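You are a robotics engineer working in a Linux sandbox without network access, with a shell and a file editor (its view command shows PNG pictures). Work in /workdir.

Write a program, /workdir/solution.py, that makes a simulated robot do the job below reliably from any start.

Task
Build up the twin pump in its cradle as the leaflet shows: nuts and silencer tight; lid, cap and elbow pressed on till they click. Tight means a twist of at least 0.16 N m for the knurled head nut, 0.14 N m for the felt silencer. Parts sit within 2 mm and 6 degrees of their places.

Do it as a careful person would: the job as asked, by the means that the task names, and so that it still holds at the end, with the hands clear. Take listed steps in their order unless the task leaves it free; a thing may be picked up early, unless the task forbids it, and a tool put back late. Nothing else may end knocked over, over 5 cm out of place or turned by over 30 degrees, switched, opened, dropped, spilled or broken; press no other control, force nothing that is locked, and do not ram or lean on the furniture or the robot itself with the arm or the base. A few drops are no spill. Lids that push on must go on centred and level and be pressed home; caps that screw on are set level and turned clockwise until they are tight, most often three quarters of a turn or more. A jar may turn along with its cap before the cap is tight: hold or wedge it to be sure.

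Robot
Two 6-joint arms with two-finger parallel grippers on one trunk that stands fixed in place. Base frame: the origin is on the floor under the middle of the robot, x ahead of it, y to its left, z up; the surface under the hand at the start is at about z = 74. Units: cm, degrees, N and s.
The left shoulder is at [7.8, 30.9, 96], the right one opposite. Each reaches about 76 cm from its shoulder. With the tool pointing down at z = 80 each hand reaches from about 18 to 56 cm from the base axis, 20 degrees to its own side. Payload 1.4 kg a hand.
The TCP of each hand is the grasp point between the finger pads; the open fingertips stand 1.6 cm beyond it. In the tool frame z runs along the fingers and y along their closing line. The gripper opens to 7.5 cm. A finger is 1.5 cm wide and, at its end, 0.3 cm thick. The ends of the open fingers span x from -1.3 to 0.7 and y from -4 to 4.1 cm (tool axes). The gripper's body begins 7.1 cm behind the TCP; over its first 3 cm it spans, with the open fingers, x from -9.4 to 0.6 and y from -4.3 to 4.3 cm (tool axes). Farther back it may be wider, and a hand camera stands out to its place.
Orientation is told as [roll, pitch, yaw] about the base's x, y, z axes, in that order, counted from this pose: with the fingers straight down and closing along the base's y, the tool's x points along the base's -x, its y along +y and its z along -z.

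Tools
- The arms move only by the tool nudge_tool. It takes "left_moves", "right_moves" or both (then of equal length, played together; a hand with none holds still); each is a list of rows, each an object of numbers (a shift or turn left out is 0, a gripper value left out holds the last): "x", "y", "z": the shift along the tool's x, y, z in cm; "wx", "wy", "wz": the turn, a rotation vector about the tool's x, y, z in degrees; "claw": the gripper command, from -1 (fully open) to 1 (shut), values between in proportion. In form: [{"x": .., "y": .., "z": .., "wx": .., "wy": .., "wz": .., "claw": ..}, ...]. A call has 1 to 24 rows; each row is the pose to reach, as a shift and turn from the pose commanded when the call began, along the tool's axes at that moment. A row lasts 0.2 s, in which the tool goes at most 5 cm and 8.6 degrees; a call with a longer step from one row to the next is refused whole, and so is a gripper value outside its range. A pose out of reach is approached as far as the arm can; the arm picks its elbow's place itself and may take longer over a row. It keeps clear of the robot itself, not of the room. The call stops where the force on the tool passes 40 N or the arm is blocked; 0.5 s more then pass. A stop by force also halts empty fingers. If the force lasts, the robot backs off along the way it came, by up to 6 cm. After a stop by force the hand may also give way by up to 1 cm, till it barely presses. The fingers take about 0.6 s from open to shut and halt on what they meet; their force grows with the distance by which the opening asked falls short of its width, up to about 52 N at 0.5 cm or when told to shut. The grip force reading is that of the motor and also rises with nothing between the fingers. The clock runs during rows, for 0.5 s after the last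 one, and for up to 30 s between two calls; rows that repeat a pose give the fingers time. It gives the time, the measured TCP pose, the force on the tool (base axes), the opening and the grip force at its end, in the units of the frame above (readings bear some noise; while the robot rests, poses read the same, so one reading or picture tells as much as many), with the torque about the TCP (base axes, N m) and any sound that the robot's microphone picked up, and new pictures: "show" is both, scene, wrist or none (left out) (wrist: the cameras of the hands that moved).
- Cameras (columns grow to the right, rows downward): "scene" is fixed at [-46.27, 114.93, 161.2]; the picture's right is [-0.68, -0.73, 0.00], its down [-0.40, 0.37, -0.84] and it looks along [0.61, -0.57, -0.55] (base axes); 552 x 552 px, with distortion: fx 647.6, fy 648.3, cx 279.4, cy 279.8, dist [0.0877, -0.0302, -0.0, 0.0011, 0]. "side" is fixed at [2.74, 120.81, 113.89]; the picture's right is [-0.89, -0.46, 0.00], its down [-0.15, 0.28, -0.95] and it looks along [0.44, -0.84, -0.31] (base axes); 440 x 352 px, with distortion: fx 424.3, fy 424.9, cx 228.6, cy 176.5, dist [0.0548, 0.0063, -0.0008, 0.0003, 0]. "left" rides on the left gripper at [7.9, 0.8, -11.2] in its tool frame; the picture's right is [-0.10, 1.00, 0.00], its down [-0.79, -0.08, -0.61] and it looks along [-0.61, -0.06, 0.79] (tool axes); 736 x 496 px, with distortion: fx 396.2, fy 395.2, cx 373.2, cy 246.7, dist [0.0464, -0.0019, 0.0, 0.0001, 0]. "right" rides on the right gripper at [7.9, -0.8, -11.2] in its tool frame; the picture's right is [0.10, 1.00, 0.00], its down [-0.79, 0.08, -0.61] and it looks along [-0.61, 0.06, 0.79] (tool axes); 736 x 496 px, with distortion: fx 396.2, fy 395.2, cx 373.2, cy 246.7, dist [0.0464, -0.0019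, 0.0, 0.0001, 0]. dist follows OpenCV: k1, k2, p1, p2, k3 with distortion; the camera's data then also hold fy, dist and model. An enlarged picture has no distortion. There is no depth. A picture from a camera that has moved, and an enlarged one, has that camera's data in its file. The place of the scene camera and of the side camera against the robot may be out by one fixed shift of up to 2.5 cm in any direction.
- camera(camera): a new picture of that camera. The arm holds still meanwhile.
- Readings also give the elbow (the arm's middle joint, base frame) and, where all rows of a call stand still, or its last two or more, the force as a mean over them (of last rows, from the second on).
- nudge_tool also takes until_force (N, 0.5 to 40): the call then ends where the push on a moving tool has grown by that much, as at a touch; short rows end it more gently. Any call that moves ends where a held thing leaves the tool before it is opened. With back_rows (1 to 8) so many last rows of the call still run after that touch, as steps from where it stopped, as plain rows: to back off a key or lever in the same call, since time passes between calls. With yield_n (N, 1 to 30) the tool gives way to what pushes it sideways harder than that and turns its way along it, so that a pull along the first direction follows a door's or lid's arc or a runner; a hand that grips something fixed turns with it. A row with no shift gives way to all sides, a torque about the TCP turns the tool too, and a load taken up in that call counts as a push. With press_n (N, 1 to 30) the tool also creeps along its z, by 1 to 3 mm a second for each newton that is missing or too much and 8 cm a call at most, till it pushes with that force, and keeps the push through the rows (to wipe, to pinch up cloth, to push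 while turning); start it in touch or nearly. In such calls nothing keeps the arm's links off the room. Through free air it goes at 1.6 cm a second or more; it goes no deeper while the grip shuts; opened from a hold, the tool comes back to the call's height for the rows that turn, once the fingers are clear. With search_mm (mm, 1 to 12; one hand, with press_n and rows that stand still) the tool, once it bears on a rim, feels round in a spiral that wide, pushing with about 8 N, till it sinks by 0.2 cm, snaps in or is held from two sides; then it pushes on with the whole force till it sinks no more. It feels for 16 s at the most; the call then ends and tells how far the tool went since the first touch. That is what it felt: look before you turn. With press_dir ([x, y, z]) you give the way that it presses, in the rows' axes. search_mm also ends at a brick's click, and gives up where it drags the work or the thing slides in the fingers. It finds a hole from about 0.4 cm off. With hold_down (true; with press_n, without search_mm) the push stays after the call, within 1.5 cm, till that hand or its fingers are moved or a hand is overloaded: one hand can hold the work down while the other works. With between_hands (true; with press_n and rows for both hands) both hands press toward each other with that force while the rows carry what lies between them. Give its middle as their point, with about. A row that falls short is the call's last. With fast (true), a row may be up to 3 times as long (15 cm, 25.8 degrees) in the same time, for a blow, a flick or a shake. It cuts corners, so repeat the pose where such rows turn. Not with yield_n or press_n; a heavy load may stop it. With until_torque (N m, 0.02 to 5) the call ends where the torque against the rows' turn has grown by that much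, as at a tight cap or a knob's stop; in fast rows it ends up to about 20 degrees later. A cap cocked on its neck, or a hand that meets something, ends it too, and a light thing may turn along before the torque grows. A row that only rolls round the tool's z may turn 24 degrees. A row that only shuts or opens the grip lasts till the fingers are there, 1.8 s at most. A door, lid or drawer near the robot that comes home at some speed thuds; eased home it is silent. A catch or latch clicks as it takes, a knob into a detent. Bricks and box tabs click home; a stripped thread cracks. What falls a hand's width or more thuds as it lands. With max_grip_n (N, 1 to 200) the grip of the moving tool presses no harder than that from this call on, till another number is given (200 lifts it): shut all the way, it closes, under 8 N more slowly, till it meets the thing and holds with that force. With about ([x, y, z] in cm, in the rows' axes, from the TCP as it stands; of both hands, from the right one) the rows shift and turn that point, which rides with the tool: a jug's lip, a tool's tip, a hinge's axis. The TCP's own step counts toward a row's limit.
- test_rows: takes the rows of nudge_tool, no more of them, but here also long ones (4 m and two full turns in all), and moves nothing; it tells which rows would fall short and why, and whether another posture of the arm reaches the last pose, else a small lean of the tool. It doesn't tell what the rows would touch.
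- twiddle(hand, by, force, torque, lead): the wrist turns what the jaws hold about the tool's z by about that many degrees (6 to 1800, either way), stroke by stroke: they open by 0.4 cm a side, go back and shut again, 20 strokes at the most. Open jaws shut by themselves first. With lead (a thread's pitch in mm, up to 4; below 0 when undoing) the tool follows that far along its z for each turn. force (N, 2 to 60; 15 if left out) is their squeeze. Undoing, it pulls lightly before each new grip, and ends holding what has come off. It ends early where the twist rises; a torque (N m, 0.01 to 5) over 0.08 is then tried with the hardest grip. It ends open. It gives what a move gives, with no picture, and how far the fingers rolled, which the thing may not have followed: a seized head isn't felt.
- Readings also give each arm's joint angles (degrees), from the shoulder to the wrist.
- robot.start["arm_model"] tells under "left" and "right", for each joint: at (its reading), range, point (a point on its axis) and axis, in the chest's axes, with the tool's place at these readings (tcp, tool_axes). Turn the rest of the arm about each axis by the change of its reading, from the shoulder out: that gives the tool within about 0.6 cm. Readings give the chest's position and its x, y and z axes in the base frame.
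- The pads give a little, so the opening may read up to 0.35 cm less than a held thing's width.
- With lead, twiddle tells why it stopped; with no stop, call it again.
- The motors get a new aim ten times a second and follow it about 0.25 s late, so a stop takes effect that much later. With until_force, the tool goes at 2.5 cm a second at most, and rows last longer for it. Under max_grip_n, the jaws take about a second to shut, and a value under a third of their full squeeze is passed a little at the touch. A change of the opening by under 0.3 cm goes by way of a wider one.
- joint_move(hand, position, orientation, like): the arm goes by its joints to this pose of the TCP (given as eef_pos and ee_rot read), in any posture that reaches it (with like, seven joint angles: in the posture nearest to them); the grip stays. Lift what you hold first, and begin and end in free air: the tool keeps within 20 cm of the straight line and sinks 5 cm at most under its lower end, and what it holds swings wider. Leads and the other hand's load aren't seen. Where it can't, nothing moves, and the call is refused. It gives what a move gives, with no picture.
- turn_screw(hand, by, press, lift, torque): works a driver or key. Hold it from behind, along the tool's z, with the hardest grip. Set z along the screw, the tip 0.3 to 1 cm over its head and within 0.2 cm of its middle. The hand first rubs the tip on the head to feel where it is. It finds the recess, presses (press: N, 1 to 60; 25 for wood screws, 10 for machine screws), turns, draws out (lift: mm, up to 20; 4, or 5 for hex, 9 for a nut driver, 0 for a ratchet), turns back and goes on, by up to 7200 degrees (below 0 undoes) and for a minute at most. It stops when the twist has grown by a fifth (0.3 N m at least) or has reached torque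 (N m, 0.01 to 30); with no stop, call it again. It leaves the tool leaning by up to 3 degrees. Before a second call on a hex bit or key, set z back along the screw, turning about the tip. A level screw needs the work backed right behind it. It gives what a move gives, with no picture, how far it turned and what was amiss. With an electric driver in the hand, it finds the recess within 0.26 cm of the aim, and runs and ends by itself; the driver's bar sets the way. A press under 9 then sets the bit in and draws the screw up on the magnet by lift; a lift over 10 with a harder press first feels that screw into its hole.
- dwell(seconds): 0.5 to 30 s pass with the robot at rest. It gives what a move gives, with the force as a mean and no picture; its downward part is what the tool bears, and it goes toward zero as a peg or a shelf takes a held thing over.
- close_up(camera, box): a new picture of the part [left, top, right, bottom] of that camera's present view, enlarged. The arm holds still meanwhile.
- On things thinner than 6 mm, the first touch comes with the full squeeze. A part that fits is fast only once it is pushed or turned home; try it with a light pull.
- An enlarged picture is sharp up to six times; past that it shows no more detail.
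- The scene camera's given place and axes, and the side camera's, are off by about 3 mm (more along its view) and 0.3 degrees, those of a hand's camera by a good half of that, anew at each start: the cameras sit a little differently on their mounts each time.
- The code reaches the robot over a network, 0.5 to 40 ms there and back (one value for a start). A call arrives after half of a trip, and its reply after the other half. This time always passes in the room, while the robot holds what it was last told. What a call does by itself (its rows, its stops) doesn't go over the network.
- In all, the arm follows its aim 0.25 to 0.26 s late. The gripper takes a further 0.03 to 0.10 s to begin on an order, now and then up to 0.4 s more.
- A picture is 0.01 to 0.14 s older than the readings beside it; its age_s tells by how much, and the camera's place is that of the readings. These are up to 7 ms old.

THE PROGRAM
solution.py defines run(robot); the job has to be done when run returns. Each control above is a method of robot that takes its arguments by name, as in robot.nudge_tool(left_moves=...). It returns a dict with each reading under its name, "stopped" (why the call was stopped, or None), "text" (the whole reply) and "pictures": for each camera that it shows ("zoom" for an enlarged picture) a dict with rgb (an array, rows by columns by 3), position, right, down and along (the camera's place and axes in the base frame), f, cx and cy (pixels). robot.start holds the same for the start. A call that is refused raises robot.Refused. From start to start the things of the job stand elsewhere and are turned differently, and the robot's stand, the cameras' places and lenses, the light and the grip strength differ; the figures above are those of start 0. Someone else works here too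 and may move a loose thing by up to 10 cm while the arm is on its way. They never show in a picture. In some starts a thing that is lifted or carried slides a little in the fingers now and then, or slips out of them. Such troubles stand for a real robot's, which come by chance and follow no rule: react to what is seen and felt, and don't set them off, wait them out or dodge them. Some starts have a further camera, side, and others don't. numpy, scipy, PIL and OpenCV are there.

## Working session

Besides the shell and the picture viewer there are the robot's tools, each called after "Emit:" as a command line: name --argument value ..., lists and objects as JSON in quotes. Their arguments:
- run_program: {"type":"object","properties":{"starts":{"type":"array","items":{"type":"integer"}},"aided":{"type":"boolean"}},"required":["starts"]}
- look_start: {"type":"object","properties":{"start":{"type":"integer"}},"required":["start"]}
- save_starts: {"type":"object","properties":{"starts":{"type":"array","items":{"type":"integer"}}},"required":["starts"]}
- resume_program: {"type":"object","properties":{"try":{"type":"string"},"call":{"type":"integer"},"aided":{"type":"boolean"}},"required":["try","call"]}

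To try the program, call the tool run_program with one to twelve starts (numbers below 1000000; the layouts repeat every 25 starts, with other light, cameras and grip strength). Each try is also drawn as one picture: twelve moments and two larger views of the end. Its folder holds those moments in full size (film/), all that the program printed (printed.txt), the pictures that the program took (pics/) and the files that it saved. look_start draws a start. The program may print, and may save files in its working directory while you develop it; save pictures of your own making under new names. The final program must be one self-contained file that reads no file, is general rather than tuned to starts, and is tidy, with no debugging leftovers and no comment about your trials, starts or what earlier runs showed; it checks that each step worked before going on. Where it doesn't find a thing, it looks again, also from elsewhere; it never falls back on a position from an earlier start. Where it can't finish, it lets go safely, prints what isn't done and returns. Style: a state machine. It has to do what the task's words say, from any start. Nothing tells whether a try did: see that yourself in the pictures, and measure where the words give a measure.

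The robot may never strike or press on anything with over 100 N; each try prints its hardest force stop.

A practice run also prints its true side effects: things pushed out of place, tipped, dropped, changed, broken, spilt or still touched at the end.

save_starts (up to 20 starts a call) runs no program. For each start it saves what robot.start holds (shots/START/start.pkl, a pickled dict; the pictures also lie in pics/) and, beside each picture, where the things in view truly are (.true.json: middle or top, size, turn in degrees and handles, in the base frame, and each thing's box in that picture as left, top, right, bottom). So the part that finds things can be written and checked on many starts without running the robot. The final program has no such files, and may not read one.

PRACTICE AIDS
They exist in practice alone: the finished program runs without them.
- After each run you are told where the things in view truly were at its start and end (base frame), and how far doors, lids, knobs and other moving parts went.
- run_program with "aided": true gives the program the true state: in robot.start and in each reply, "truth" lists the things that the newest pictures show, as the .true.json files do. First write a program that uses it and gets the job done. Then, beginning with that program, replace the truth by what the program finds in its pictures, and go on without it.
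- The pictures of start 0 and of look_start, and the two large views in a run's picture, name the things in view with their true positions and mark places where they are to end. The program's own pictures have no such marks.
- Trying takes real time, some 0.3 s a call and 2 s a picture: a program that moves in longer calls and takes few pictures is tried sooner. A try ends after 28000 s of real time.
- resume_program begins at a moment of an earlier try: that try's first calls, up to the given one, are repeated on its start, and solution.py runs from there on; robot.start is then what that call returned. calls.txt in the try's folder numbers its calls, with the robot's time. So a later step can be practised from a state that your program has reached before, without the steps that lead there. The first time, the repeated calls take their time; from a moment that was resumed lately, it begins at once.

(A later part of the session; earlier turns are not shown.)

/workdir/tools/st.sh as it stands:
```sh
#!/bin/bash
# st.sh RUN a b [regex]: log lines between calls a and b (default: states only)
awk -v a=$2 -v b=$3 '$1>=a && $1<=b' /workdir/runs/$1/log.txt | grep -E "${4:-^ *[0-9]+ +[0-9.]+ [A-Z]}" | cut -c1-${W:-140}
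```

```bash
cd /workdir; cat src/g_hand.py | head -c 29000
```

```text
# ---------------------------------------------------------------- looking and handling

class Trouble(Exception):
    """A step did not go as planned."""


def withdrawn(tools, straight, rise):
    """Tool poses lifted by `rise`: straight up for the first stretch, then also back along the fingers."""
    back = UP - tools[..., :3, 2]
    lifted = np.array(tools)
    lifted[..., :3, 3] += min(rise, straight) * UP + max(rise - straight, 0) * back / back[..., 2:]
    return lifted


class Hand(Arm):
    """An arm at work on the bench."""

    CLEAR = 8.5
    RAKE_WIDTH, RAKE_PUSH, SCREW_PUSH = 1.0, 6.0, 3.0
    FIRM, TIGHT = 0.37, 0.48
    RAKES = np.array([leaning(sway, tilt) @ turn([0, 0, roll]) for sway in (-40, -15, 0, 15, 40)
                      for tilt in (-20, 0, 15, 30, 40, 45, 50, 55, 60, 64)
                      for roll in (-90, -65, -45, -28, 0, 28, 45, 65, 90)])
    TRUNK_RAKES = np.array([leaning(sway, tilt) @ turn([0, 0, roll]) for sway in (-30, -10, 10, 30)
                            for tilt in (-45, -37, -32) for roll in (-90, -60, -10, 10, 60, 90)])

    def __init__(self, robot, side, bench):
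        super().__init__(robot, side, bench.gauge)
        self.bench, self.other = bench, None
        self.lens = View(robot.start["pictures"][side])
        self.part = self.grasp = self.hold = self.first_hold = None
        self.random = np.random.default_rng(0)

    # -- getting about

    def bulk(self):
        """The room that this arm takes up."""
        centres = np.r_[carry(self.tool, hand_balls(self.side, self.width)[0]), self.chain.forward(self.joints)[0][2:]]
        shape = Shape().solid((centres[:, None] + 4.5 * np.r_[np.eye(3), -np.eye(3)]).reshape(-1, 3))
        return shape.prism(circle(7, self.chain.foot[:2], 8), 86, 125)

    def obstacles(self):
        return self.bench.obstacles().add(self.other.bulk())

    def travel(self, joints, width=None, unchecked=None):
        """Goes to a posture by a clear way. The fingers first go to `width`, where nothing is in their way.

        `unchecked` is a part that has been left on the pump but doesn't count as fitted yet.
        """
        obstacles = self.obstacles()
        if unchecked:
            obstacles.add(unchecked.kind.shape, self.gauge.pump @ unchecked.pose, edges=False)
        if width is not None and abs(width - self.width) > 0.2:
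            widths = np.linspace(self.width, width, 4)
            if min(Space(self, obstacles, each).gaps(self.joints[None])[0] for each in widths) < 0.5:
                self.back_off()
            self.grip(width)
        load = carry(self.hold, self.part.kind.bulk) if self.part else None
        path = Space(self, obstacles, self.width, load).route(self.joints, joints)
        if path is None:
            raise Trouble("no clear way")
        if not self.follow(path, 3.0 if self.part else 4.0):
            raise Trouble("the arm was stopped on its way")
        if self.astray:
            self.regain()

    def slide(self, goal, pace=1.5, **options):
        if not self.glide(goal, pace, **options):
            raise Trouble("the hand met something")

    def park(self):
        sign = self.chain.sign
        joints = self.joints_for(pose([22, -52 * sign, 102], leaning(-50 * sign, 5)))
        if np.abs(joints - self.joints).max() > 8:
            self.travel(joints)

    def rate(self, tools, width, obstacles, straight, rise, need, spare=2.0):
        """The cost of working at each of these poses and of leaving it upward; infinite if that can't be done."""
        costs, space = np.zeros(len(tools)), Space(self, obstacles, width)
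        heights = np.linspace(0, rise, int(rise / 2.2) + 2)
        postures = [self.joints_for(withdrawn(tools, straight, height)) for height in heights]
        slack = np.min([self.slack(joints) for joints in postures], 0)
        costs += np.where(slack > spare, 0.1 * np.maximum(12 - slack, 0) + 0.003 * np.abs(postures[0][:, 5]), np.inf)
        narrowest = np.full(len(tools), 1.2)
        for joints in postures:
            alive = np.flatnonzero(np.isfinite(costs) & (narrowest > need))
            if len(alive):
                narrowest[alive] = np.minimum(narrowest[alive], space.gaps(joints[alive], 1.2, graze=2.0))
                if need < 0:
                    costs[alive[space.own_gaps(joints[alive], 1.2) < -0.12]] = np.inf
        return np.where(narrowest > need, costs + 2 * (1.2 - narrowest) + 12 * np.maximum(0.05 - narrowest, 0), np.inf)

    def pick_costs(self, kind, grasp, poses, obstacles):
        """For each pose of a part, the cost of the best way to reach it with this grasp, and that way."""
        ways = poses[:, None] @ kind.alike(np.eye(4))
        tools = grasp.tool(ways.reshape(-1, 4, 4))
        costs = self.rate(tools, grasp.wide, obstacles, 1.5, self.CLEAR, self.bench.margin)
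        if len(poses) == 1 and np.isfinite(costs.min()):
            eyes = (withdrawn(tools, 1.5, self.CLEAR) @ self.mount)[:, :3, 3]
            marks = carry(poses[0], hoop(0.7 * kind.radius, 0.7 * kind.height, count=4))
            costs += 6 * np.mean([obstacles.hides(mark, eyes) for mark in marks], 0) ** 2
        costs = costs.reshape(len(poses), -1)
        return costs.min(1), ways[np.arange(len(poses)), costs.argmin(1)]

    def hook(self, part, shift, obstacles, shunned):
        """The best way to set a fingertip behind an edge of a part to rake it along, and its cost.

        Ways like the `shunned` ones cost more.
        """
        kind, ahead, level = part.kind, unit(shift), part.level
        rotations = np.r_[turn([0, 0, heading(part.place - self.chain.foot)]) @ self.RAKES, self.TRUNK_RAKES]
        points, fingers = finger_ends(self.RAKE_WIDTH) @ rotations.transpose(0, 2, 1), rotations[:, :, 2]
        lows = points[..., 2].min(1)

        def section(dip):
            """What of the fingers lies within `dip` of their lowest point: its middle, and its outline about that."""
            under = np.where(points[..., 2:] < lows[:, None, None] + dip, points, np.nan)
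            middles = np.c_[(np.nanmax(under, 1) + np.nanmin(under, 1))[:, :2] / 2, lows + dip]
            return middles, np.nan_to_num((under - middles[:, None]) * [1, 1, 0])

        fronts = [middles @ ahead + (outlines @ ahead).max(1) for middles, outlines in map(section, (0.1, 0.6))]
        slopes = np.degrees(np.arctan2(0.5, fronts[1] - fronts[0]))
        tilts = np.degrees(np.arccos(-fingers[:, 2]))
        costs = 0.02 * tilts + 0.12 * np.maximum(35 - slopes, 0)
        costs += 0.003 * (1 + unit(fingers * [1, 1, 0]) @ ahead) * tilts ** 2
        for hook in shunned:
            costs += 3 * (Rotation.from_matrix(hook.tool(level)[:3, :3].T @ rotations).magnitude() < 0.35)
        dips = [min(0.6, kind.rim - 0.1)]
        middles, outlines = section(dips[0])
        behind = kind.extent(-ahead @ level[:3, :3], (outlines @ level[:3, :3])[..., :2]).max(1) + 0.15
        places, totals = [level[:3, 3] - behind[:, None] * ahead + kind.rim * UP - middles], [costs]
        for x, y, radius in kind.holes:
            dips.append(min(0.6 * radius, 0.6))
            middles, outlines = section(dips[-1])
            places.append(carry(level, [x, y, kind.rim]) - middles)
            totals.append(np.where(np.linalg.norm(outlines, axis=2).max(1) < radius,
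                                   costs + (1 if radius > 0.4 else 4), np.inf))
        tools = np.tile(np.eye(4), (len(places) * len(rotations), 1, 1))
        tools[:, :3, :3], tools[:, :3, 3] = np.tile(rotations, (len(places), 1, 1)), np.concatenate(places)
        totals = np.concatenate(totals)
        for share, rise in ((0, self.CLEAR), (1, self.CLEAR), (0.5, 1.0)):
            totals[totals > 14] = np.inf
            alive = np.flatnonzero(np.isfinite(totals))
            if not len(alive):
                return np.inf, None
            totals[alive] += self.rate(pose(share * shift) @ tools[alive], self.RAKE_WIDTH, obstacles, 1.5, rise,
                                       1.6 * self.bench.margin) / 3
        best = np.argmin(totals)
        edge, way = divmod(best, len(rotations))
        return totals[best], Grasp(inverse(tools[best]) @ level, self.RAKE_WIDTH, round(tilts[way]), dips[edge], 0.0)

    def outlooks(self, count=200):
        """Random postures high over the table."""
        draws = self.random.uniform([20, -80, 90, -10, -115], [62, 80, 112, 55, 115], (8 * count, 5))
        joints = self.joints_for(np.array([
            pose(self.chain.foot * [1, 1, 0] + far * level_dir(swing) + z * UP,
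                 leaning(swing, tilt) @ turn([0, 0, roll]))
            for far, swing, z, tilt, roll in draws]))
        joints = joints[self.slack(joints) > 6]
        gaps, heights = Space(self, self.obstacles(), self.OPEN).room(joints, 4.0)
        return joints[(gaps > 3.5) & (heights > 12)][:count]

    def sees(self, joints, points, blinds, far=52.0):
        """For each posture, how steeply the camera sees each point; 0 where it doesn't see it well."""
        cover, values = self.cover(), []
        for camera in self.true(joints) @ self.mount:
            seen = carry(inverse(camera), points)
            good = Bench.well_seen(self.lens, camera, points, far) & self.lens.holds(self.lens.project(seen), 35)
            good[good] = ~cover.hides(np.zeros(3), seen[good], 0.5) & ~blinds.hides(camera[:3, 3], points[good], 0.8)
            values.append(good * ((camera[2, 3] - points[:, 2]) / np.linalg.norm(seen, axis=1)) ** 2)
        return np.array(values)

    # -- looking

    def cover(self, load=True):
        """What the hand puts before its camera, in the camera's frame."""
        shape = Shape().add(hand_cover(self.width), inverse(self.mount))
        return shape.add(self.part.kind.shape, inverse(self.mount) @ self.hold) if self.part and load else shape

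    def zoom(self, points, sharpness=55.0):
        return self.close_up(self.lens, carry(inverse(self.camera), points), sharpness)

    def find_mount(self):
        """Finds how the camera sits on the hand, from the fingers at two openings."""
        doubt = adjoint(self.mount) @ spread(0.12, 0.25) @ adjoint(self.mount).T
        for width in (2.6, self.OPEN):
            self.grip(width, 3)
            fit = Fit(self.picture(), finger_shape(self.side, self.width), inverse(self.mount), doubt).run(2, 500)
            if fit.score > 0.4:
                self.mount, doubt = inverse(fit.pose), fit.left

    def sight(self, view, shape, where, own, cover, on_pump=False, keep=2, tries=800):
        """Fits a shape that should stand at `where`, give or take `own` and what the gauge leaves open."""
        rows = -adjoint(inverse(where) @ self.tool) @ self.sensitivity(self.links)
        if on_pump:
            rows[:, Gauge.PUMP] = adjoint(inverse(where) @ self.gauge.pump)
        doubt = rows @ self.gauge.doubt @ rows.T + own
        return Fit(view, shape, inverse(self.camera) @ where, doubt, cover).run(keep, tries), rows

    def trust(self, fit, rows):
        self.gauge.learn(rows, fit.doubt, fit.offset, fit.left)

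    def see_pump(self, view, extra=None, keep=2, tries=800):
        """Sets the gauge by the pump in this picture. True if the pump showed well enough."""
        cover = self.cover()
        if extra:
            cover.add(extra.kind.shape, inverse(self.camera) @ self.gauge.pump @ extra.pose)
        fit, rows = self.sight(view, self.bench.assembly(),
                               self.gauge.pump, spread(0.01, 0.05), cover, True, keep, tries)
        if fit.score > 0.55 and fit.count > 90:
            self.trust(fit, rows)
            return True
        return False

    def coloured(self, view, kind, fit, blinds, groups):
        """Tells whether a fitted part shows in the colours of its kind, or in the first few of them."""
        hidden = self.bench.mask(view, self.camera, blinds.add(self.cover(), self.camera))
        return kind.paint.match(view, fit.pose[None], hidden, groups)[0][0] > 0.6

    def look_around(self, kinds):
        """Brings what is known of the table up to date with a new picture, and returns the picture."""
        view = self.picture()
        self.see_pump(view)
        self.bench.note_leaflet(view, self.camera, self.cover())
        self.bench.scan(view, self.camera, self.cover(), kinds)
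        return view

    def see_part(self, part, doubt):
        """Measures a loose part anew from close by. True if it is there, False if not, None if it is too hidden."""
        kind = part.kind
        view = self.zoom(carry(part.pose, kind.hull * [1 + 2 * doubt / kind.radius, 1 + 2 * doubt / kind.radius, 1]))
        cover = self.cover().add(self.bench.obstacles(part), inverse(self.camera))
        own = spread([doubt, doubt, 0.04], [kind.LEAN, kind.LEAN, 8 * doubt if kind.period else 0.1])
        fit, rows = self.sight(view, kind.shape, part.level, own, cover)
        in_sight, in_all = (len(Fit(view, kind.shape, fit.guess, own, each).visible(fit.guess)[0])
                            for each in (cover, None))
        if fit.count < 25 or in_sight < 0.35 * in_all and fit.score < 0.7:
            return None
        groups = 0 if fit.score > 0.65 and doubt < 0.3 else 1 if fit.score > 0.8 and fit.count > 50 else None
        if fit.score < 0.55 or not self.coloured(view, kind, fit, self.bench.blinds(), groups):
            return False
        self.trust(fit, rows)
        part.pose, part.rank, part.belief = self.camera @ fit.pose, fit.score, Part.SURE
        return True

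    def see_seated(self, part, sharpness=40.0):
        """Measures how a part sits on the pump, near where it should. True if it shows there."""
        kind = part.kind
        view = self.zoom(carry(self.gauge.pump @ part.pose, kind.hull * max(2.6 / kind.radius, 1)), sharpness)
        self.see_pump(view, part)
        cover = self.cover().add(self.bench.assembly(), inverse(self.camera) @ self.gauge.pump)
        doubt = spread([0.08, 0.08, 0.3], [1.5, 1.5, 2.0 if kind.period else 0.1])
        fit, _ = self.sight(view, kind.shape, self.gauge.pump @ part.pose, doubt, cover, True)
        groups = 0 if kind.fastening == "screw" and fit.score > 0.7 else 1
        if fit.score < 0.55 or fit.count < 25 or not self.coloured(view, kind, fit, Shape(), groups):
            return False
        part.pose = inverse(self.gauge.pump) @ self.camera @ fit.pose
        return True

    def spans(self, width):
        """Tells whether the shut fingers have met something of this width."""
        return abs(self.width - width + 0.15) < 0.45

    @property
    def holds(self):
        return self.part is not None and self.spans(self.grasp.width)

    def feel_hold(self):
        if not self.holds:
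            raise Trouble("the %s is not in the fingers" % self.part.kind.name)

    def see_hold(self, view):
        """Measures how the part lies in the fingers. Raises Trouble if it isn't there."""
        kind = self.part.kind
        cover = self.cover(load=False).add(self.bench.assembly(), inverse(self.camera) @ self.gauge.pump)
        self.feel_hold()
        lever = adjoint(inverse(self.first_hold) @ pose([0, 0, 1.0]))

        def fitted(shift, swing, tries):
            doubt = lever @ spread([shift, 0.04, shift], [0.8, swing, 0.8]) @ lever.T
            return Fit(view, kind.shape, inverse(self.mount) @ self.first_hold, doubt, cover).run(2, tries)
        fit = fitted(0.1, 1.5, 300)
        if fit.score < 0.78:
            slid = fitted(0.6, 10.0, 1500)
            if slid.score > max(fit.score + 0.08, 0.65) and slid.count > 0.75 * fit.count:
                fit = slid
        if fit.score < 0.45:
            raise Trouble("the %s doesn't show in the fingers" % kind.name)
        self.hold = self.mount @ fit.pose
        if norm(fit.offset[:3]) > 0.3 or norm(fit.offset[3:]) > 4:
            self.first_hold = self.hold

    @property
    def askew(self):
        """Whether the held part has turned, or slid aside or too deep into the fingers."""
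        slid = step_of(inverse(self.grasp.hold) @ self.hold)
        return norm(slid[3:]) > 10 or norm(slid[:2]) > 0.9 or slid[2] > 0.45

    @property
    def barely_holds(self):
        return (inverse(self.grasp.hold) @ self.hold)[2, 3] < -max(0.5 * self.grasp.depth, 0.3)

    # -- handling loose parts

    def pick(self, part, grasp):
        """From above a part that has just been measured, takes it and lifts it clear."""
        straight = 1.5 if part.rest else 0.5
        self.slide(withdrawn(grasp.tool(part.pose), straight, min(grasp.depth + 0.8, 4.0)), 2.0)
        if self.see_part(part, 0.2) is False:
            raise Trouble("the %s is no longer there" % part.kind.name)
        self.slide(withdrawn(grasp.tool(part.pose), straight, 0.5), 1.0)
        self.seize(part, grasp, part.pose)
        self.bench.loose.remove(part)
        self.leave(straight, self.CLEAR, 1.5)
        self.see_hold(self.zoom(carry(self.tool @ self.hold, part.kind.hull + np.sign(part.kind.hull - 0.1))))

    def seize(self, part, grasp, where):
        """With the fingers about a part, brings them to their place and shuts them."""
        goal, nip = grasp.tool(where), (0, 0, 1.0)
        self.settle(shifted(goal, 0.3 * UP), nip, 0.08, 0.2, 1.5, 4)
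        self.settle(goal, nip, 0.1, 0.08, 1.5, 3)
        if (self.tool - goal)[2, 3] > 0.15:
            self.sink((self.tool - goal)[2, 3], np.zeros(6))
        self.grip(grasp.width + 0.5)
        hold = grasp.aside @ inverse(self.tool) @ where
        self.grip(0.0)
        if abs(self.width - grasp.width + 0.15) > 0.4:
            self.grip(grasp.wide)
            raise Trouble("the fingers missed the %s" % part.kind.name)
        hold[1, :] = grasp.hold[1, :]
        self.hold = self.first_hold = pose(hold[:3, 3], Rotation.from_matrix(hold[:3, :3]).as_matrix())
        self.part, self.grasp = part, Grasp(self.hold, grasp.width, grasp.tilt, grasp.depth)

    def right(self):
        """Goes over to the held part's upright frame, if it was taken as it lay fallen over."""
        kind = self.part.kind
        if kind is not kind.upright:
            self.part.kind, self.grasp = kind.upright, kind.righted(self.grasp)
            self.hold, self.first_hold = self.hold @ kind.lie, self.first_hold @ kind.lie

    def as_held(self, share=1.0):
        """The grasp that the hand has now, allowing for this share of the part's turn in the fingers."""
        turned = turn(share * turn_of(self.hold[:3, :3] @ self.grasp.hold[:3, :3].T))
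        hold = pose(self.hold[:3, 3], turned @ self.grasp.hold[:3, :3])
        hold = hold @ pose(UP * min(carry(inverse(hold) @ self.hold, self.part.kind.hull)[:, 2].min(), 0))
        return Grasp(hold, self.grasp.width, self.grasp.tilt, self.grasp.depth)

    def leave(self, straight, rise, pace=2.0):
        """Lifts the hand clear."""
        tool = self.tool
        bend = withdrawn(tool, straight, min(straight, rise))
        self.follow(self.eased(np.r_[between(tool, bend), between(bend, withdrawn(tool, straight, rise))]), pace)

    def back_off(self):
        """Takes the hand up out of whatever it was at; empty fingers open first."""
        self.relax()
        if self.part is None:
            self.grip(min(max(self.width + 1.2, 2.5), self.OPEN), 2)
        tool = self.tool
        over_pump = self.gauge.pump_origin is not None and norm((tool - self.gauge.pump)[:2, 3]) < 12.5
        rise = (BED + 25 if over_pump else TABLE + self.CLEAR + 2) - tool[2, 3]
        if rise > 0.5:
            self.leave(20 if over_pump else 1.5, rise, 1.2)

    def lift_off(self, part):
        """Lifts the open fingers straight up from a part on the pump, till they are above it and above the studs."""
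        top = BED + max(part.place[2] + part.kind.height, 18.3)
        self.leave(20, top + 2.2 - carry(self.tool, self.TIPS)[2], 1.3)

    def has_room(self, tools, width, *without):
        """Tells whether the hand can still come down to these poses, by what is known now."""
        obstacles, need = self.bench.obstacles(*without), self.bench.margin - 0.2
        return np.isfinite(self.rate(np.array(tools), width, obstacles, 1.5, self.CLEAR, need, 0.5)).all()

    def put(self, where, kinds, share=1.0):
        """Sets the held part down on the table, after a look for parts of these kinds in its way."""
        part = self.part
        self.travel(self.joints_for(withdrawn(self.as_held(share).tool(where), 1.5, self.CLEAR)))
        with contextlib.suppress(Trouble):
            self.see_hold(self.look_around(kinds))
        self.feel_hold()
        goal = self.as_held(share).tool(where)
        taken = any(Part(part.kind, where).clashes(each) for each in self.bench.loose)
        if taken or not self.has_room([goal], self.grasp.wide):
            raise Trouble("the %s can't be set down here" % part.kind.name)
        self.slide(withdrawn(goal, 1.5, 1.5), 2.0)
        self.feel_hold()
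        self.settle(shifted(goal, 0.6 * UP), self.hold[:3, 3], 0.3, 0.2, 0.8, 4)
        self.touch_down(goal)
        self.bear(-2.0 * UP, self.hold[:3, 3])
        self.relax()
        part.pose, part.rest = self.tool @ self.hold, 0.0
        part.pose = part.level
        self.bench.loose.append(part)
        for width in (max(self.width + 0.25, self.grasp.width + 0.15), self.grasp.loose + 0.2, self.grasp.wide):
            self.grip(width, 2)
        self.part = None
        self.leave(1.5, self.CLEAR)

    def drag(self, part, hook, shift):
        """From above a part, sets a fingertip behind one of its edges and rakes it in for as long as it follows."""
        self.slide(withdrawn(hook.tool(part.pose), 1.5, 2.0), 2.0)
        self.see_part(part, 0.2)
        goal, ahead, stride = hook.tool(part.pose), unit(shift), 0.15 + 2 * hook.depth
        self.settle(shifted(goal, (hook.depth + 0.35) * UP), self.TIPS, 0.08, 0.2, 2.5, 6)
        self.touch_down(goal)
        self.bear(-self.RAKE_PUSH / 2 * UP, self.TIPS)
        start, origin, touch = self.tool, part.place, carry(inverse(hook.hold), self.TIPS)
        seen = True
        for gone in np.arange(stride, norm(shift) + 0.8 + stride, stride):
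            before = carry(self.tool, self.TIPS)
            pulled = self.glide(shifted(start, gone * ahead), 0.5, push=self.RAKE_PUSH)
            tips = carry(self.tool, self.TIPS)
            part.pose = shifted(part.pose, 0.8 * (tips - before) * [1, 1, 0])
            seen_before, seen = seen, self.see_part(part, 0.5)
            if not (pulled and (seen or seen_before)) or (part.place - origin) @ ahead > norm(shift) - 0.3:
                break
            if seen and (tips - carry(part.pose, touch)) @ ahead > stride:
                break
        self.relax()
        self.leave(1.5, self.CLEAR)

    def sink(self, depth, owed):
        """Aims the tool lower by `depth`, and makes up what is `owed` sideways and in turn. Returns how far it sank.

        What the move leaves open is written back to `owed`.
        """
        before, point = self.tool, self.hold[:3, 3] if self.part else (0, 0, 1.5)
        owed[2] = -depth
        change = self.best_change(owed, point, np.array([0.05, 0.05, 0.08, 0.8, 0.8, 0.6]))
        owed -= self.rates(point) @ change
        way, lag = np.sign(change), self.aim - self.joints
        self.send(self.short_rows([self.aim + change + np.where(way * lag < 0.15, self.leads(way) - lag, 0)]))
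        return (carry(before, point) - carry(self.tool, point))[2]

    def touch_down(self, goal):
        """Lowers the tool in short steps till it rests on something near this pose."""
        short, owed = 0.0, np.zeros(6)
        for _ in range(12):
            height = (self.tool - goal)[2, 3]
            depth = np.clip(0.6 * height, 0.15, 0.4)
            short = max(short + depth - self.sink(depth, owed) - 0.03, 0)
            if short > 0.2 and height < 0.6 or short > 0.6 or height < -0.7:
                return

    # -- fitting

    def line_up(self, seat, height):
        """Brings the held part exactly over its seat, by pictures of both."""
        kind = self.part.kind
        for _ in range(4):
            spot = self.gauge.pump @ seat
            self.settle(shifted(spot, height * UP) @ inverse(self.hold), self.hold[:3, 3], 0.05, 0.15, 0.8, 6)
            before = inverse(self.gauge.pump) @ self.tool @ self.hold
            view = self.zoom(np.r_[carry(self.tool @ self.hold, kind.hull), carry(spot, kind.hull)], 42.0)
            self.see_hold(view)
            if self.askew:
                raise Trouble("the %s lies askew in the fingers" % kind.name)
            if not (self.see_pump(view) or self.see_pump(self.picture())):
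                raise Trouble("the pump doesn't show under the %s" % kind.name)
            after = inverse(self.gauge.pump) @ self.tool @ self.hold
            if np.linalg.norm(carry(after, kind.bulk[[0, -1]]) - carry(before, kind.bulk[[0, -1]]), axis=1).max() < 0.2:
                break
        self.settle(shifted(self.gauge.pump @ seat, height * UP) @ inverse(self.hold),
                    self.hold[:3, 3], 0.05, 0.2, 0.8, 5)

    def over(self, seat):
        """How high the held part is over its seat."""
        return (self.tool @ self.hold - self.gauge.pump @ seat)[2, 3]

    def enter(self, seat, depth, limit):
        """Lowers the held part till it is `depth` over its seat, clicks, or withstands a push of `limit` newtons."""
        clicks, short, force, owed = self.clicks, 0.0, 0.0, np.zeros(6)
        for _ in range(60):
            height, lead = self.over(seat), self.part.kind.lead
            if height <= depth or force >= limit or self.clicks > clicks:
                break
            if short < 0.35:
                down = min(0.25 if height > lead - 0.4 else 0.6, max(height - max(depth, 0), 0) + 0.2)
                if height > lead + 0.05:
                    owed = self.miss(self.gauge.pump @ seat @ inverse(self.hold), self.hold[:3, 3])
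                sank = max(self.sink(down, owed), 0)
                short = max(short + (down - sank) * (0.5 if self.over(seat) > lead + 0.3 else 1) - 0.05, 0)
            else:
                force = max(force + 2.0, 5.0)
                self.bear(-force * UP, self.hold[:3, 3])
                if height - self.over(seat) > 0.3 and self.over(seat) > 0.6:
                    self.relax()
                    short = force = 0.0
            self.feel_hold()
        self.relax()

    # -- screwing

    def free_to_turn(self, hold, width, poses, obstacles):
        """For each pose of a part that is held so, whether the hand can stand there with ease."""
        tools = poses @ inverse(hold)
        bent = self.joints_for(tools)[:, 2] > Chain.BEND + 28
        return bent & (self.rate(tools, width, obstacles, 20, 1.0, 0.1) < 3.2)

    def stroke_plan(self, kind, spot, obstacles):
        """The grasp that turns a part farthest at this spot, and the yaws at which a stroke begins and ends."""
        yaws = heading(spot[:3, 3] - self.chain.foot) + np.arange(130, -131, -5.0)
        poses, best = upright_poses(spot[None, :3, 3], yaws, spot[2, 3]), (0, None, 0, 0)
        for grasp in kind.grasps((13, 8, 20, 28)):
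            free = self.free_to_turn(grasp.hold, grasp.wide, poses, obstacles)
            for first, last in np.flatnonzero(np.diff(np.r_[False, free, False])).reshape(-1, 2):
                if last - first > best[0] + 3:
                    best = last - first, grasp, yaws[first], yaws[last - 1]
        if best[0] < 8:
            raise Trouble("no room to turn the %s" % kind.name)
        return best[1:]

    def come_over(self, part, grasp, poses):
        """Brings the open hand over a part on the pump, for the handiest of these poses of it. Returns that pose."""
        postures = self.joints_for(pose((grasp.depth + 0.9) * UP) @ grasp.tool(poses))
        best = np.argmax(self.slack(postures))
        self.travel(postures[best], grasp.wide, part)
        return poses[best]

    def yaw_at(self, spot, hold):
        """The yaw of a part held so, counted on from the arm's heading without a jump."""
        ahead = heading(spot[:3, 3] - self.chain.foot)
        return ahead + wrap(yaw_of(self.tool @ hold) - ahead)

    def swing(self, spot, hold, yaw, pace, **options):
        """Turns the hand about the upright line through the spot. False if it was stopped."""
        now = self.yaw_at(spot, hold)
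        poses = upright_poses(spot[None, :3, 3], np.linspace(now, yaw, int(abs(yaw - now) / 3) + 2)[1:], spot[2, 3])
        return self.follow(self.joints_for(poses @ inverse(hold)), pace, fast=pace > 4, **options)

    @property
    def twist(self):
        """The clockwise torque that the hand puts on what it holds, friction included."""
        return self.reply[self.side + "_ft_torque"][2]

    def wind(self, spot, hold, end, pace):
        """One clockwise stroke as far as the yaw `end`. True if the part has become tight on the way.

        The twist that counts as tight leaves room for the fric
```

```bash
cd /workdir; ps aux | grep "sleep 5100" | grep -v grep; ls STOP 2>/dev/null; cat src/g_hand.py | tail -c +28900; cat runs/036_start211/printed.txt | head -30; grep -n "no longer there" runs/036_start211/log.txt
```

```text
he part has become tight on the way.

        The twist that counts as tight leaves room for the friction that the reading includes.
        """
        if self.swing(spot, hold, end, pace, push=self.SCREW_PUSH, until_torque=0.25) and self.twist < self.FIRM:
            return False
        stride, firm = 4.0, 0
        for _ in range(14):
            yaw = self.yaw_at(spot, hold)
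            if yaw < end - 9 or self.chain.slack(self.aim) < -1.4:
                break
            self.swing(spot, hold, yaw - stride, 3.0, push=self.SCREW_PUSH)
            stride, firm = np.clip(yaw - self.yaw_at(spot, hold) + 1.5, 4.0, 6.0), firm + (self.twist > self.FIRM)
            if self.twist > self.TIGHT or firm > 5:
                return True
        return False
take: the valve plate is no longer there
take: the valve plate doesn't show in the fingers
insert: the pump doesn't show under the valve plate
insert: the pump doesn't show under the valve plate
insert: the pump doesn't show under the valve plate
insert: the pump doesn't show under the valve plate
insert: the pump doesn't show under the valve plate
insert: the pump doesn't show under the valve plate
insert: the pump doesn't show under the valve plate
insert: the pump doesn't show under the valve plate
insert: the pump doesn't show under the valve plate
insert: the pump doesn't show under the valve plate
Not done: valve plate, reed valve, reed valve, gasket, gasket, black head, silver head, nut, nut, nut, nut, elbow, silencer, pipe
fitted 6 pump [42.54 26.23 74.28]
```

```bash
cd /workdir; tools/st.sh 036_start211 0 100000 | sed -n 40,90p; cat scratch/tail.py; cat replay.py
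```

```text
 261  343.9 CHOOSE sleeve  cpu 34
 261  343.9 APPROACH sleeve left sleeve at [31.4  4. ] tilt 0 cost 2.4 -> seat cpu 34
 265  352.8 TAKE sleeve  cpu 35
 278  365.0 BRING sleeve  cpu 35
 280  368.7 INSERT sleeve  cpu 36
 305  388.9 RELEASE sleeve  cpu 36
 307  392.4 CHECK sleeve  cpu 36
 309  393.4 TICK_OFF sleeve  cpu 36
 309  393.4 FITTED sleeve [ 0.02  5.99 10.62 -0.93  1.9  15.  ]
 309  393.4 CHOOSE sleeve  cpu 36
 309  393.4 APPROACH sleeve left sleeve at [62.9 41.8] tilt 25 cost 4.3 -> [35.5 56.2] cpu 37
 313  397.8 TAKE sleeve  cpu 38
 323  408.7 STAGE sleeve  cpu 38
 336  423.5 CHOOSE sleeve  cpu 39
 336  423.5 APPROACH sleeve left sleeve at [35.3 55.9] tilt 0 cost 2.5 -> seat cpu 39
 339  425.4 TAKE sleeve  cpu 40
 350  436.5 BRING sleeve  cpu 40
 352  440.6 INSERT sleeve  cpu 41
 375  459.1 RELEASE sleeve  cpu 41
 377  462.6 CHECK sleeve  cpu 41
 379  463.5 TICK_OFF sleeve  cpu 41
 379  463.5 FITTED sleeve [ 0.01 -5.96 10.6  -0.52  2.31 15.  ]
 379  463.5 CHOOSE valve plate  cpu 41
 379  463.5 APPROACH valve plate left valve plate at [41.8  5.2] tilt 10 cost 0.8 -> seat cpu 41
 383  467.1 TAKE valve plate  cpu 42
 393  477.3 BRING valve plate  cpu 43
 395  480.9 INSERT valve plate  cpu 43
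 411  493.4 RELEASE valve plate  cpu 43
 413  496.3 CHECK valve plate  cpu 43
 415  497.2 TICK_OFF valve plate  cpu 44
 415  497.2 FITTED valve plate [-0.09  6.01 13.94 -0.01  0.25 -0.07]
 415  497.2 CHOOSE valve plate  cpu 44
 415  497.2 APPROACH valve plate left valve plate at [69.2 26.1] tilt 45 cost 12.0 -> drag [-9.2 -9.2] dip 0.6 cpu 45
 419  503.4 DRAG valve plate  cpu 46
 444  530.8 CHOOSE valve plate  cpu 47
 444  530.8 APPROACH valve plate left valve plate at [64. 23.] tilt 30 cost 2.3 -> drag [-6.8 -1.8] dip 0.6 cpu 50
 447  534.9 DRAG valve plate  cpu 50
 469  557.3 CHOOSE valve plate  cpu 52
 469  557.3 APPROACH valve plate left valve plate at [57.7 21.8] tilt 20 cost 1.5 -> seat cpu 52
 475  564.6 TAKE valve plate  cpu 53
 477  567.4 TROUBLE take
 477  567.4 RECOVER valve plate  cpu 53
 482  573.0 CHOOSE valve plate  cpu 53
 482  573.0 APPROACH valve plate left valve plate at [57.8 21.8] tilt 20 cost 2.9 -> seat cpu 53
 486  575.5 TAKE valve plate  cpu 54
 500  589.3 TROUBLE take
 500  589.3 RECOVER valve plate  cpu 55
 504  593.9 BRING valve plate  cpu 55
 507  598.7 SET_DOWN valve plate  cpu 55
 522  617.9 CHOOSE valve plate  cpu 56
 522  617.9 APPROACH valve plate left valve plate at [41.6  8.3] tilt -10 cost 1.9 -> [39.5  6.2] cpu 57
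"""tail.py RUN a b [n] [what] [cols] [scale]: sheet of the pictures between calls a and b"""
from replay import *
run,a,b=sys.argv[1],int(sys.argv[2]),int(sys.argv[3]); n=int(sys.argv[4]) if len(sys.argv)>4 else 12
F=files(run); cs=calls(run,a,b,sys.argv[5] if len(sys.argv)>5 else 'left|right|zoom'); print([(c,os.path.basename(F[c]).split('_')[1][0]) for c in cs][:70])
cs=[cs[i] for i in np.unique(np.linspace(0,len(cs)-1,n).round().astype(int))]
sheet([cv2.resize(np.array(Image.open(F[c]).convert('RGB')),(736,496)) for c in cs],'tmp.png',int(sys.argv[6]) if len(sys.argv)>6 else 4,float(sys.argv[7]) if len(sys.argv)>7 else 0.5,[str(c) for c in cs])
"""offline: job=at(run,call) -> state of last checkpoint with the joints of that call; view,hand=pic(job,run,call)"""
from dev import *
import re, dev
from PIL import Image
import __main__
class Refused(Exception): pass
__main__.Refused=Refused
def folder(run): return glob.glob('/workdir/runs/%s'%run)[0]
def at(run,call):
    d=folder(run); n=max(k for k in (int(os.path.basename(f)[:-4]) for f in glob.glob(d+'/ck/*.pkl')) if k<=call)
    job=U(open('%s/ck/%d.pkl'%(d,n),'rb')).load(); last=None
    for b in open(d+'/texts.txt').read().split('\n#'):
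        k=int(re.match(r'#?(\d+)',b).group(1))
        if k>call: break
        if k>n: last=b
    if last:
        for h in job.hands:
            g=lambda name: json.loads(re.search(r'%s_%s: (.*)'%(h.side,name),last).group(1))
            try:
                j=h.joints.copy(); h.take({h.side+'_'+k:g(k) for k in('eef_pos','ee_rot','width','wrist_force')})
                if np.abs(h.joints-j).max()>0.2: h.aim=h.joints.copy()
            except AttributeError: pass
    return job
def files(run):
    d=folder(run); cs=[int(l.split()[0]) for l in open(d+'/calls.txt') if re.search('camera|close_up',l)]
    return dict(zip(cs,sorted((f for f in glob.glob(d+'/pics/*.png') if '/000_' not in f),key=lambda f:int(os.path.basename(f).split('_')[0]))))
def pic(job,run,call):
    f=files(run)[call]; p=json.load(open(f[:-3]+'json')); p['rgb']=np.array(Image.open(f).convert('RGB'))
    v=View(p); return v,min(job.hands,key=lambda h:norm(h.camera[:3,3]-p['position']))
def calls(run,a,b,what='left|right|zoom'):
    return [c for c,f in files(run).items() if a<=c<=b and re.search(what,os.path.basename(f))]
def crop(view,camera,point,half=60,img=None):
    c=view.project(carry(inverse(camera),np.array([point],float)))[0].astype(int); I=np.pad(view.rgb if img is None else img,((300,300),(300,300),(0,0)))
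    c=c.clip(-200,view.size+200)+300; return I[c[1]-half:c[1]+half,c[0]-half:c[0]+half]
```

```bash
cd /workdir; tools/st.sh 036_start211 522 640 | head -40; W=200 tools/st.sh 036_start211 469 524 . | head -80; ./py scratch/tail.py 036_start211 440 570 20 'left|right|zoom' 5 0.42
```

```text
 522  617.9 CHOOSE valve plate  cpu 56
 522  617.9 APPROACH valve plate left valve plate at [41.6  8.3] tilt -10 cost 1.9 -> [39.5  6.2] cpu 57
 525  620.2 TAKE valve plate  cpu 58
 535  631.0 STAGE valve plate  cpu 59
 549  648.1 CHOOSE valve plate  cpu 59
 549  648.1 APPROACH valve plate left valve plate at [39.5  6.4] tilt 10 cost 0.8 -> seat cpu 59
 552  650.0 TAKE valve plate  cpu 60
 563  661.1 BRING valve plate  cpu 61
 565  663.7 INSERT valve plate  cpu 61
 574  669.3 TROUBLE insert
 574  669.3 RECOVER valve plate  cpu 61
 578  674.1 BRING valve plate  cpu 61
 580  675.3 INSERT valve plate  cpu 62
 585  677.9 TROUBLE insert
 585  677.9 RECOVER valve plate  cpu 62
 589  682.6 SET_DOWN valve plate  cpu 62
 603  698.4 CHOOSE valve plate  cpu 63
 603  698.4 APPROACH valve plate left valve plate at [41.4  8.1] tilt 0 cost 0.9 -> seat cpu 63
 606  699.8 TAKE valve plate  cpu 64
 619  712.3 BRING valve plate  cpu 64
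 621  715.4 INSERT valve plate  cpu 64
 630  721.3 TROUBLE insert
 630  721.3 RECOVER valve plate  cpu 65
 634  726.2 BRING valve plate  cpu 65
 636  727.3 INSERT valve plate  cpu 65
 469  557.3 CHOOSE valve plate  cpu 52
 469  557.3 APPROACH valve plate left valve plate at [57.7 21.8] tilt 20 cost 1.5 -> seat cpu 52
 470  558.4    bear [0. 0. 0.] [58.97 23.66 83.15] [ 3.2 -1.7 -0.7] 2
 471  559.5    grip 2.50 -> 2.51 0.10
 472  560.6    grip 7.10 -> 7.09 0.10
 474  564.6    fit pump 0.16 142 [ 0.06 -0.1   0.02 -0.13  0.1   0.02]
 474  564.6    scan 14 sure 14 []
 475  564.6    fit valve plate 0.68 170 [ 0.07  0.08  0.02 -0.06  0.11  0.41]
 475  564.6 TAKE valve plate  cpu 53
 477  567.4    fit valve plate 0.07 220 [-0.04 -0.08 -0.04 -0.05  0.06 -0.5 ]
 477  567.4    see False [57.76 21.82 74.01] -59.00 tips [60.49 23.47 79.23]
 477  567.4 TROUBLE take
 477  567.4 RECOVER valve plate  cpu 53
 478  568.5    bear [0. 0. 0.] [60.43 23.91 79.27] [-9.6  0.5 -0.1] 2
 479  569.4    grip 7.50 -> 7.48 0.00
 481  571.9    bear [0. 0. 0.] [ 21.89 -52.14 100.98] [-1.7 -0.3  1.5] 0
 482  573.0    grip 7.50 -> 7.50 0.00
 482  573.0 CHOOSE valve plate  cpu 53
 482  573.0 APPROACH valve plate left valve plate at [57.8 21.8] tilt 20 cost 2.9 -> seat cpu 53
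 483  574.4    grip 7.10 -> 7.09 0.00
 485  575.5    fit pump 0.09 136 [ 0.05 -0.03  0.11  0.16  0.1   0.01]
 485  575.5    scan 14 sure 14 []
 486  575.5    fit valve plate 0.77 167 [-0.15  0.17  0.04  0.   -0.02  0.4 ]
 486  575.5 TAKE valve plate  cpu 54
 488  578.2    fit valve plate 0.98 196 [ 0.01 -0.12  0.01 -0.02  0.18 -0.2 ]
 493  582.7    settle False [ 0.54  0.01  0.34 -0.62 -1.25 -0.24]
 496  585.0    settle False [ 0.43 -0.06  0.04 -0.52 -0.79 -0.07]
 497  585.7    grip 6.10 -> 6.07 0.60
 498  587.1    grip 0.00 -> 5.52 56.30
 500  589.3    fit valve plate 0.12 178 [ 0.05 -0.02  0.07  0.28  0.89 -0.14]
 500  589.3    fit valve plate 0.25 177 [ 0.32  0.    0.12 -0.05 -7.88 -0.02]
 500  589.3 TROUBLE take
 500  589.3 RECOVER valve plate  cpu 55
 501  590.5    bear [0. 0. 0.] [ 12.66  -2.99   5.56   0.18   4.63 -58.4 ] [14.3 -0.4 -2.8] 2
 503  593.0    bear [0. 0. 0.] [ 21.88 -52.15 100.93] [ 0.1  0.6 -1.6] 0
 504  593.9    grip 7.50 -> 7.50 0.00
 504  593.9 BRING valve plate  cpu 55
 506  598.7    regain False [ 0.38 -1.35  0.32 -0.86  0.75  0.48]
 507  598.7    fit valve plate 0.29 180 [-0.17  0.01 -0.22  0.41 -0.26  0.65]
 507  598.7    fit valve plate 0.96 164 [  0.59   0.01  -0.09   0.33 -34.55   0.03]
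 507  598.7    hold [  0.59   0.01  -0.09   0.33 -34.55   0.03]
 507  598.7    fit pump 0.20 532 [ 0.06 -0.11  0.01 -0.12 -0.06 -0.  ]
 507  598.7 SET_DOWN valve plate  cpu 55
 509  603.9    fit pump 0.98 31 [-0.1   0.09  0.04  0.11  0.08  0.04]
 509  603.9    scan 13 sure 13 []
 509  603.9    fit valve plate 0.96 165 [ 0.03  0.   -0.01  0.02 -0.16  0.03]
 509  603.9    hold [  0.63   0.01  -0.08   0.35 -34.72   0.06]
 513  608.2    settle True [ 0.04 -0.05  0.19 -0.17 -0.1  -0.19]
 514  608.9    sink 0.25 0.17 [ -0.94 -17.93  -0.07   0.12   0.05 -99.75] [-3.7  3.8  1.5] 2
 515  609.6    sink 0.15 0.06 [ -0.93 -18.02  -0.14  -0.23   0.29 -99.71] [-2.8  0.8  2.5] 2
 516  610.4    sink 0.15 -0.00 [ -0.93 -18.02  -0.14  -0.23   0.29 -99.71] [-2.7  0.9  2.4] 2
 517  611.3    bear [-0. -0. -2.] [ -0.9  -18.03  -0.13  -0.34   0.21 -99.65] [-0.9  1.3  1.8] 2
 518  612.2    bear [0. 0. 0.] [ -0.9  -17.97  -0.12  -0.3    0.31 -99.59] [-2.2  1.8 -0.2] 2
 519  613.7    grip 5.77 -> 5.77 0.00
 520  614.8    grip 6.40 -> 6.39 0.10
 521  615.9    grip 7.10 -> 7.08 0.10
 522  617.9 CHOOSE valve plate  cpu 56
 522  617.9 APPROACH valve plate left valve plate at [41.6  8.3] tilt -10 cost 1.9 -> [39.5  6.2] cpu 57
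 524  620.2    fit pump 0.96 24 [ 0.03  0.02  0.01  0.03 -0.01 -0.04]
 524  620.2    scan 14 sure 14 []
[(440, 'z'), (442, 'z'), (446, 'l'), (447, 'z'), (449, 'z'), (457, 'z'), (459, 'z'), (461, 'z'), (463, 'z'), (465, 'z'), (467, 'z'), (474, 'l'), (475, 'z'), (477, 'z'), (485, 'l'), (486, 'z'), (488, 'z'), (500, 'z'), (507, 'l'), (509, 'l'), (524, 'l'), (525, 'z'), (527, 'z'), (535, 'z'), (537, 'l'), (551, 'l'), (552, 'z'), (554, 'z'), (563, 'z'), (565, 'l')]
```

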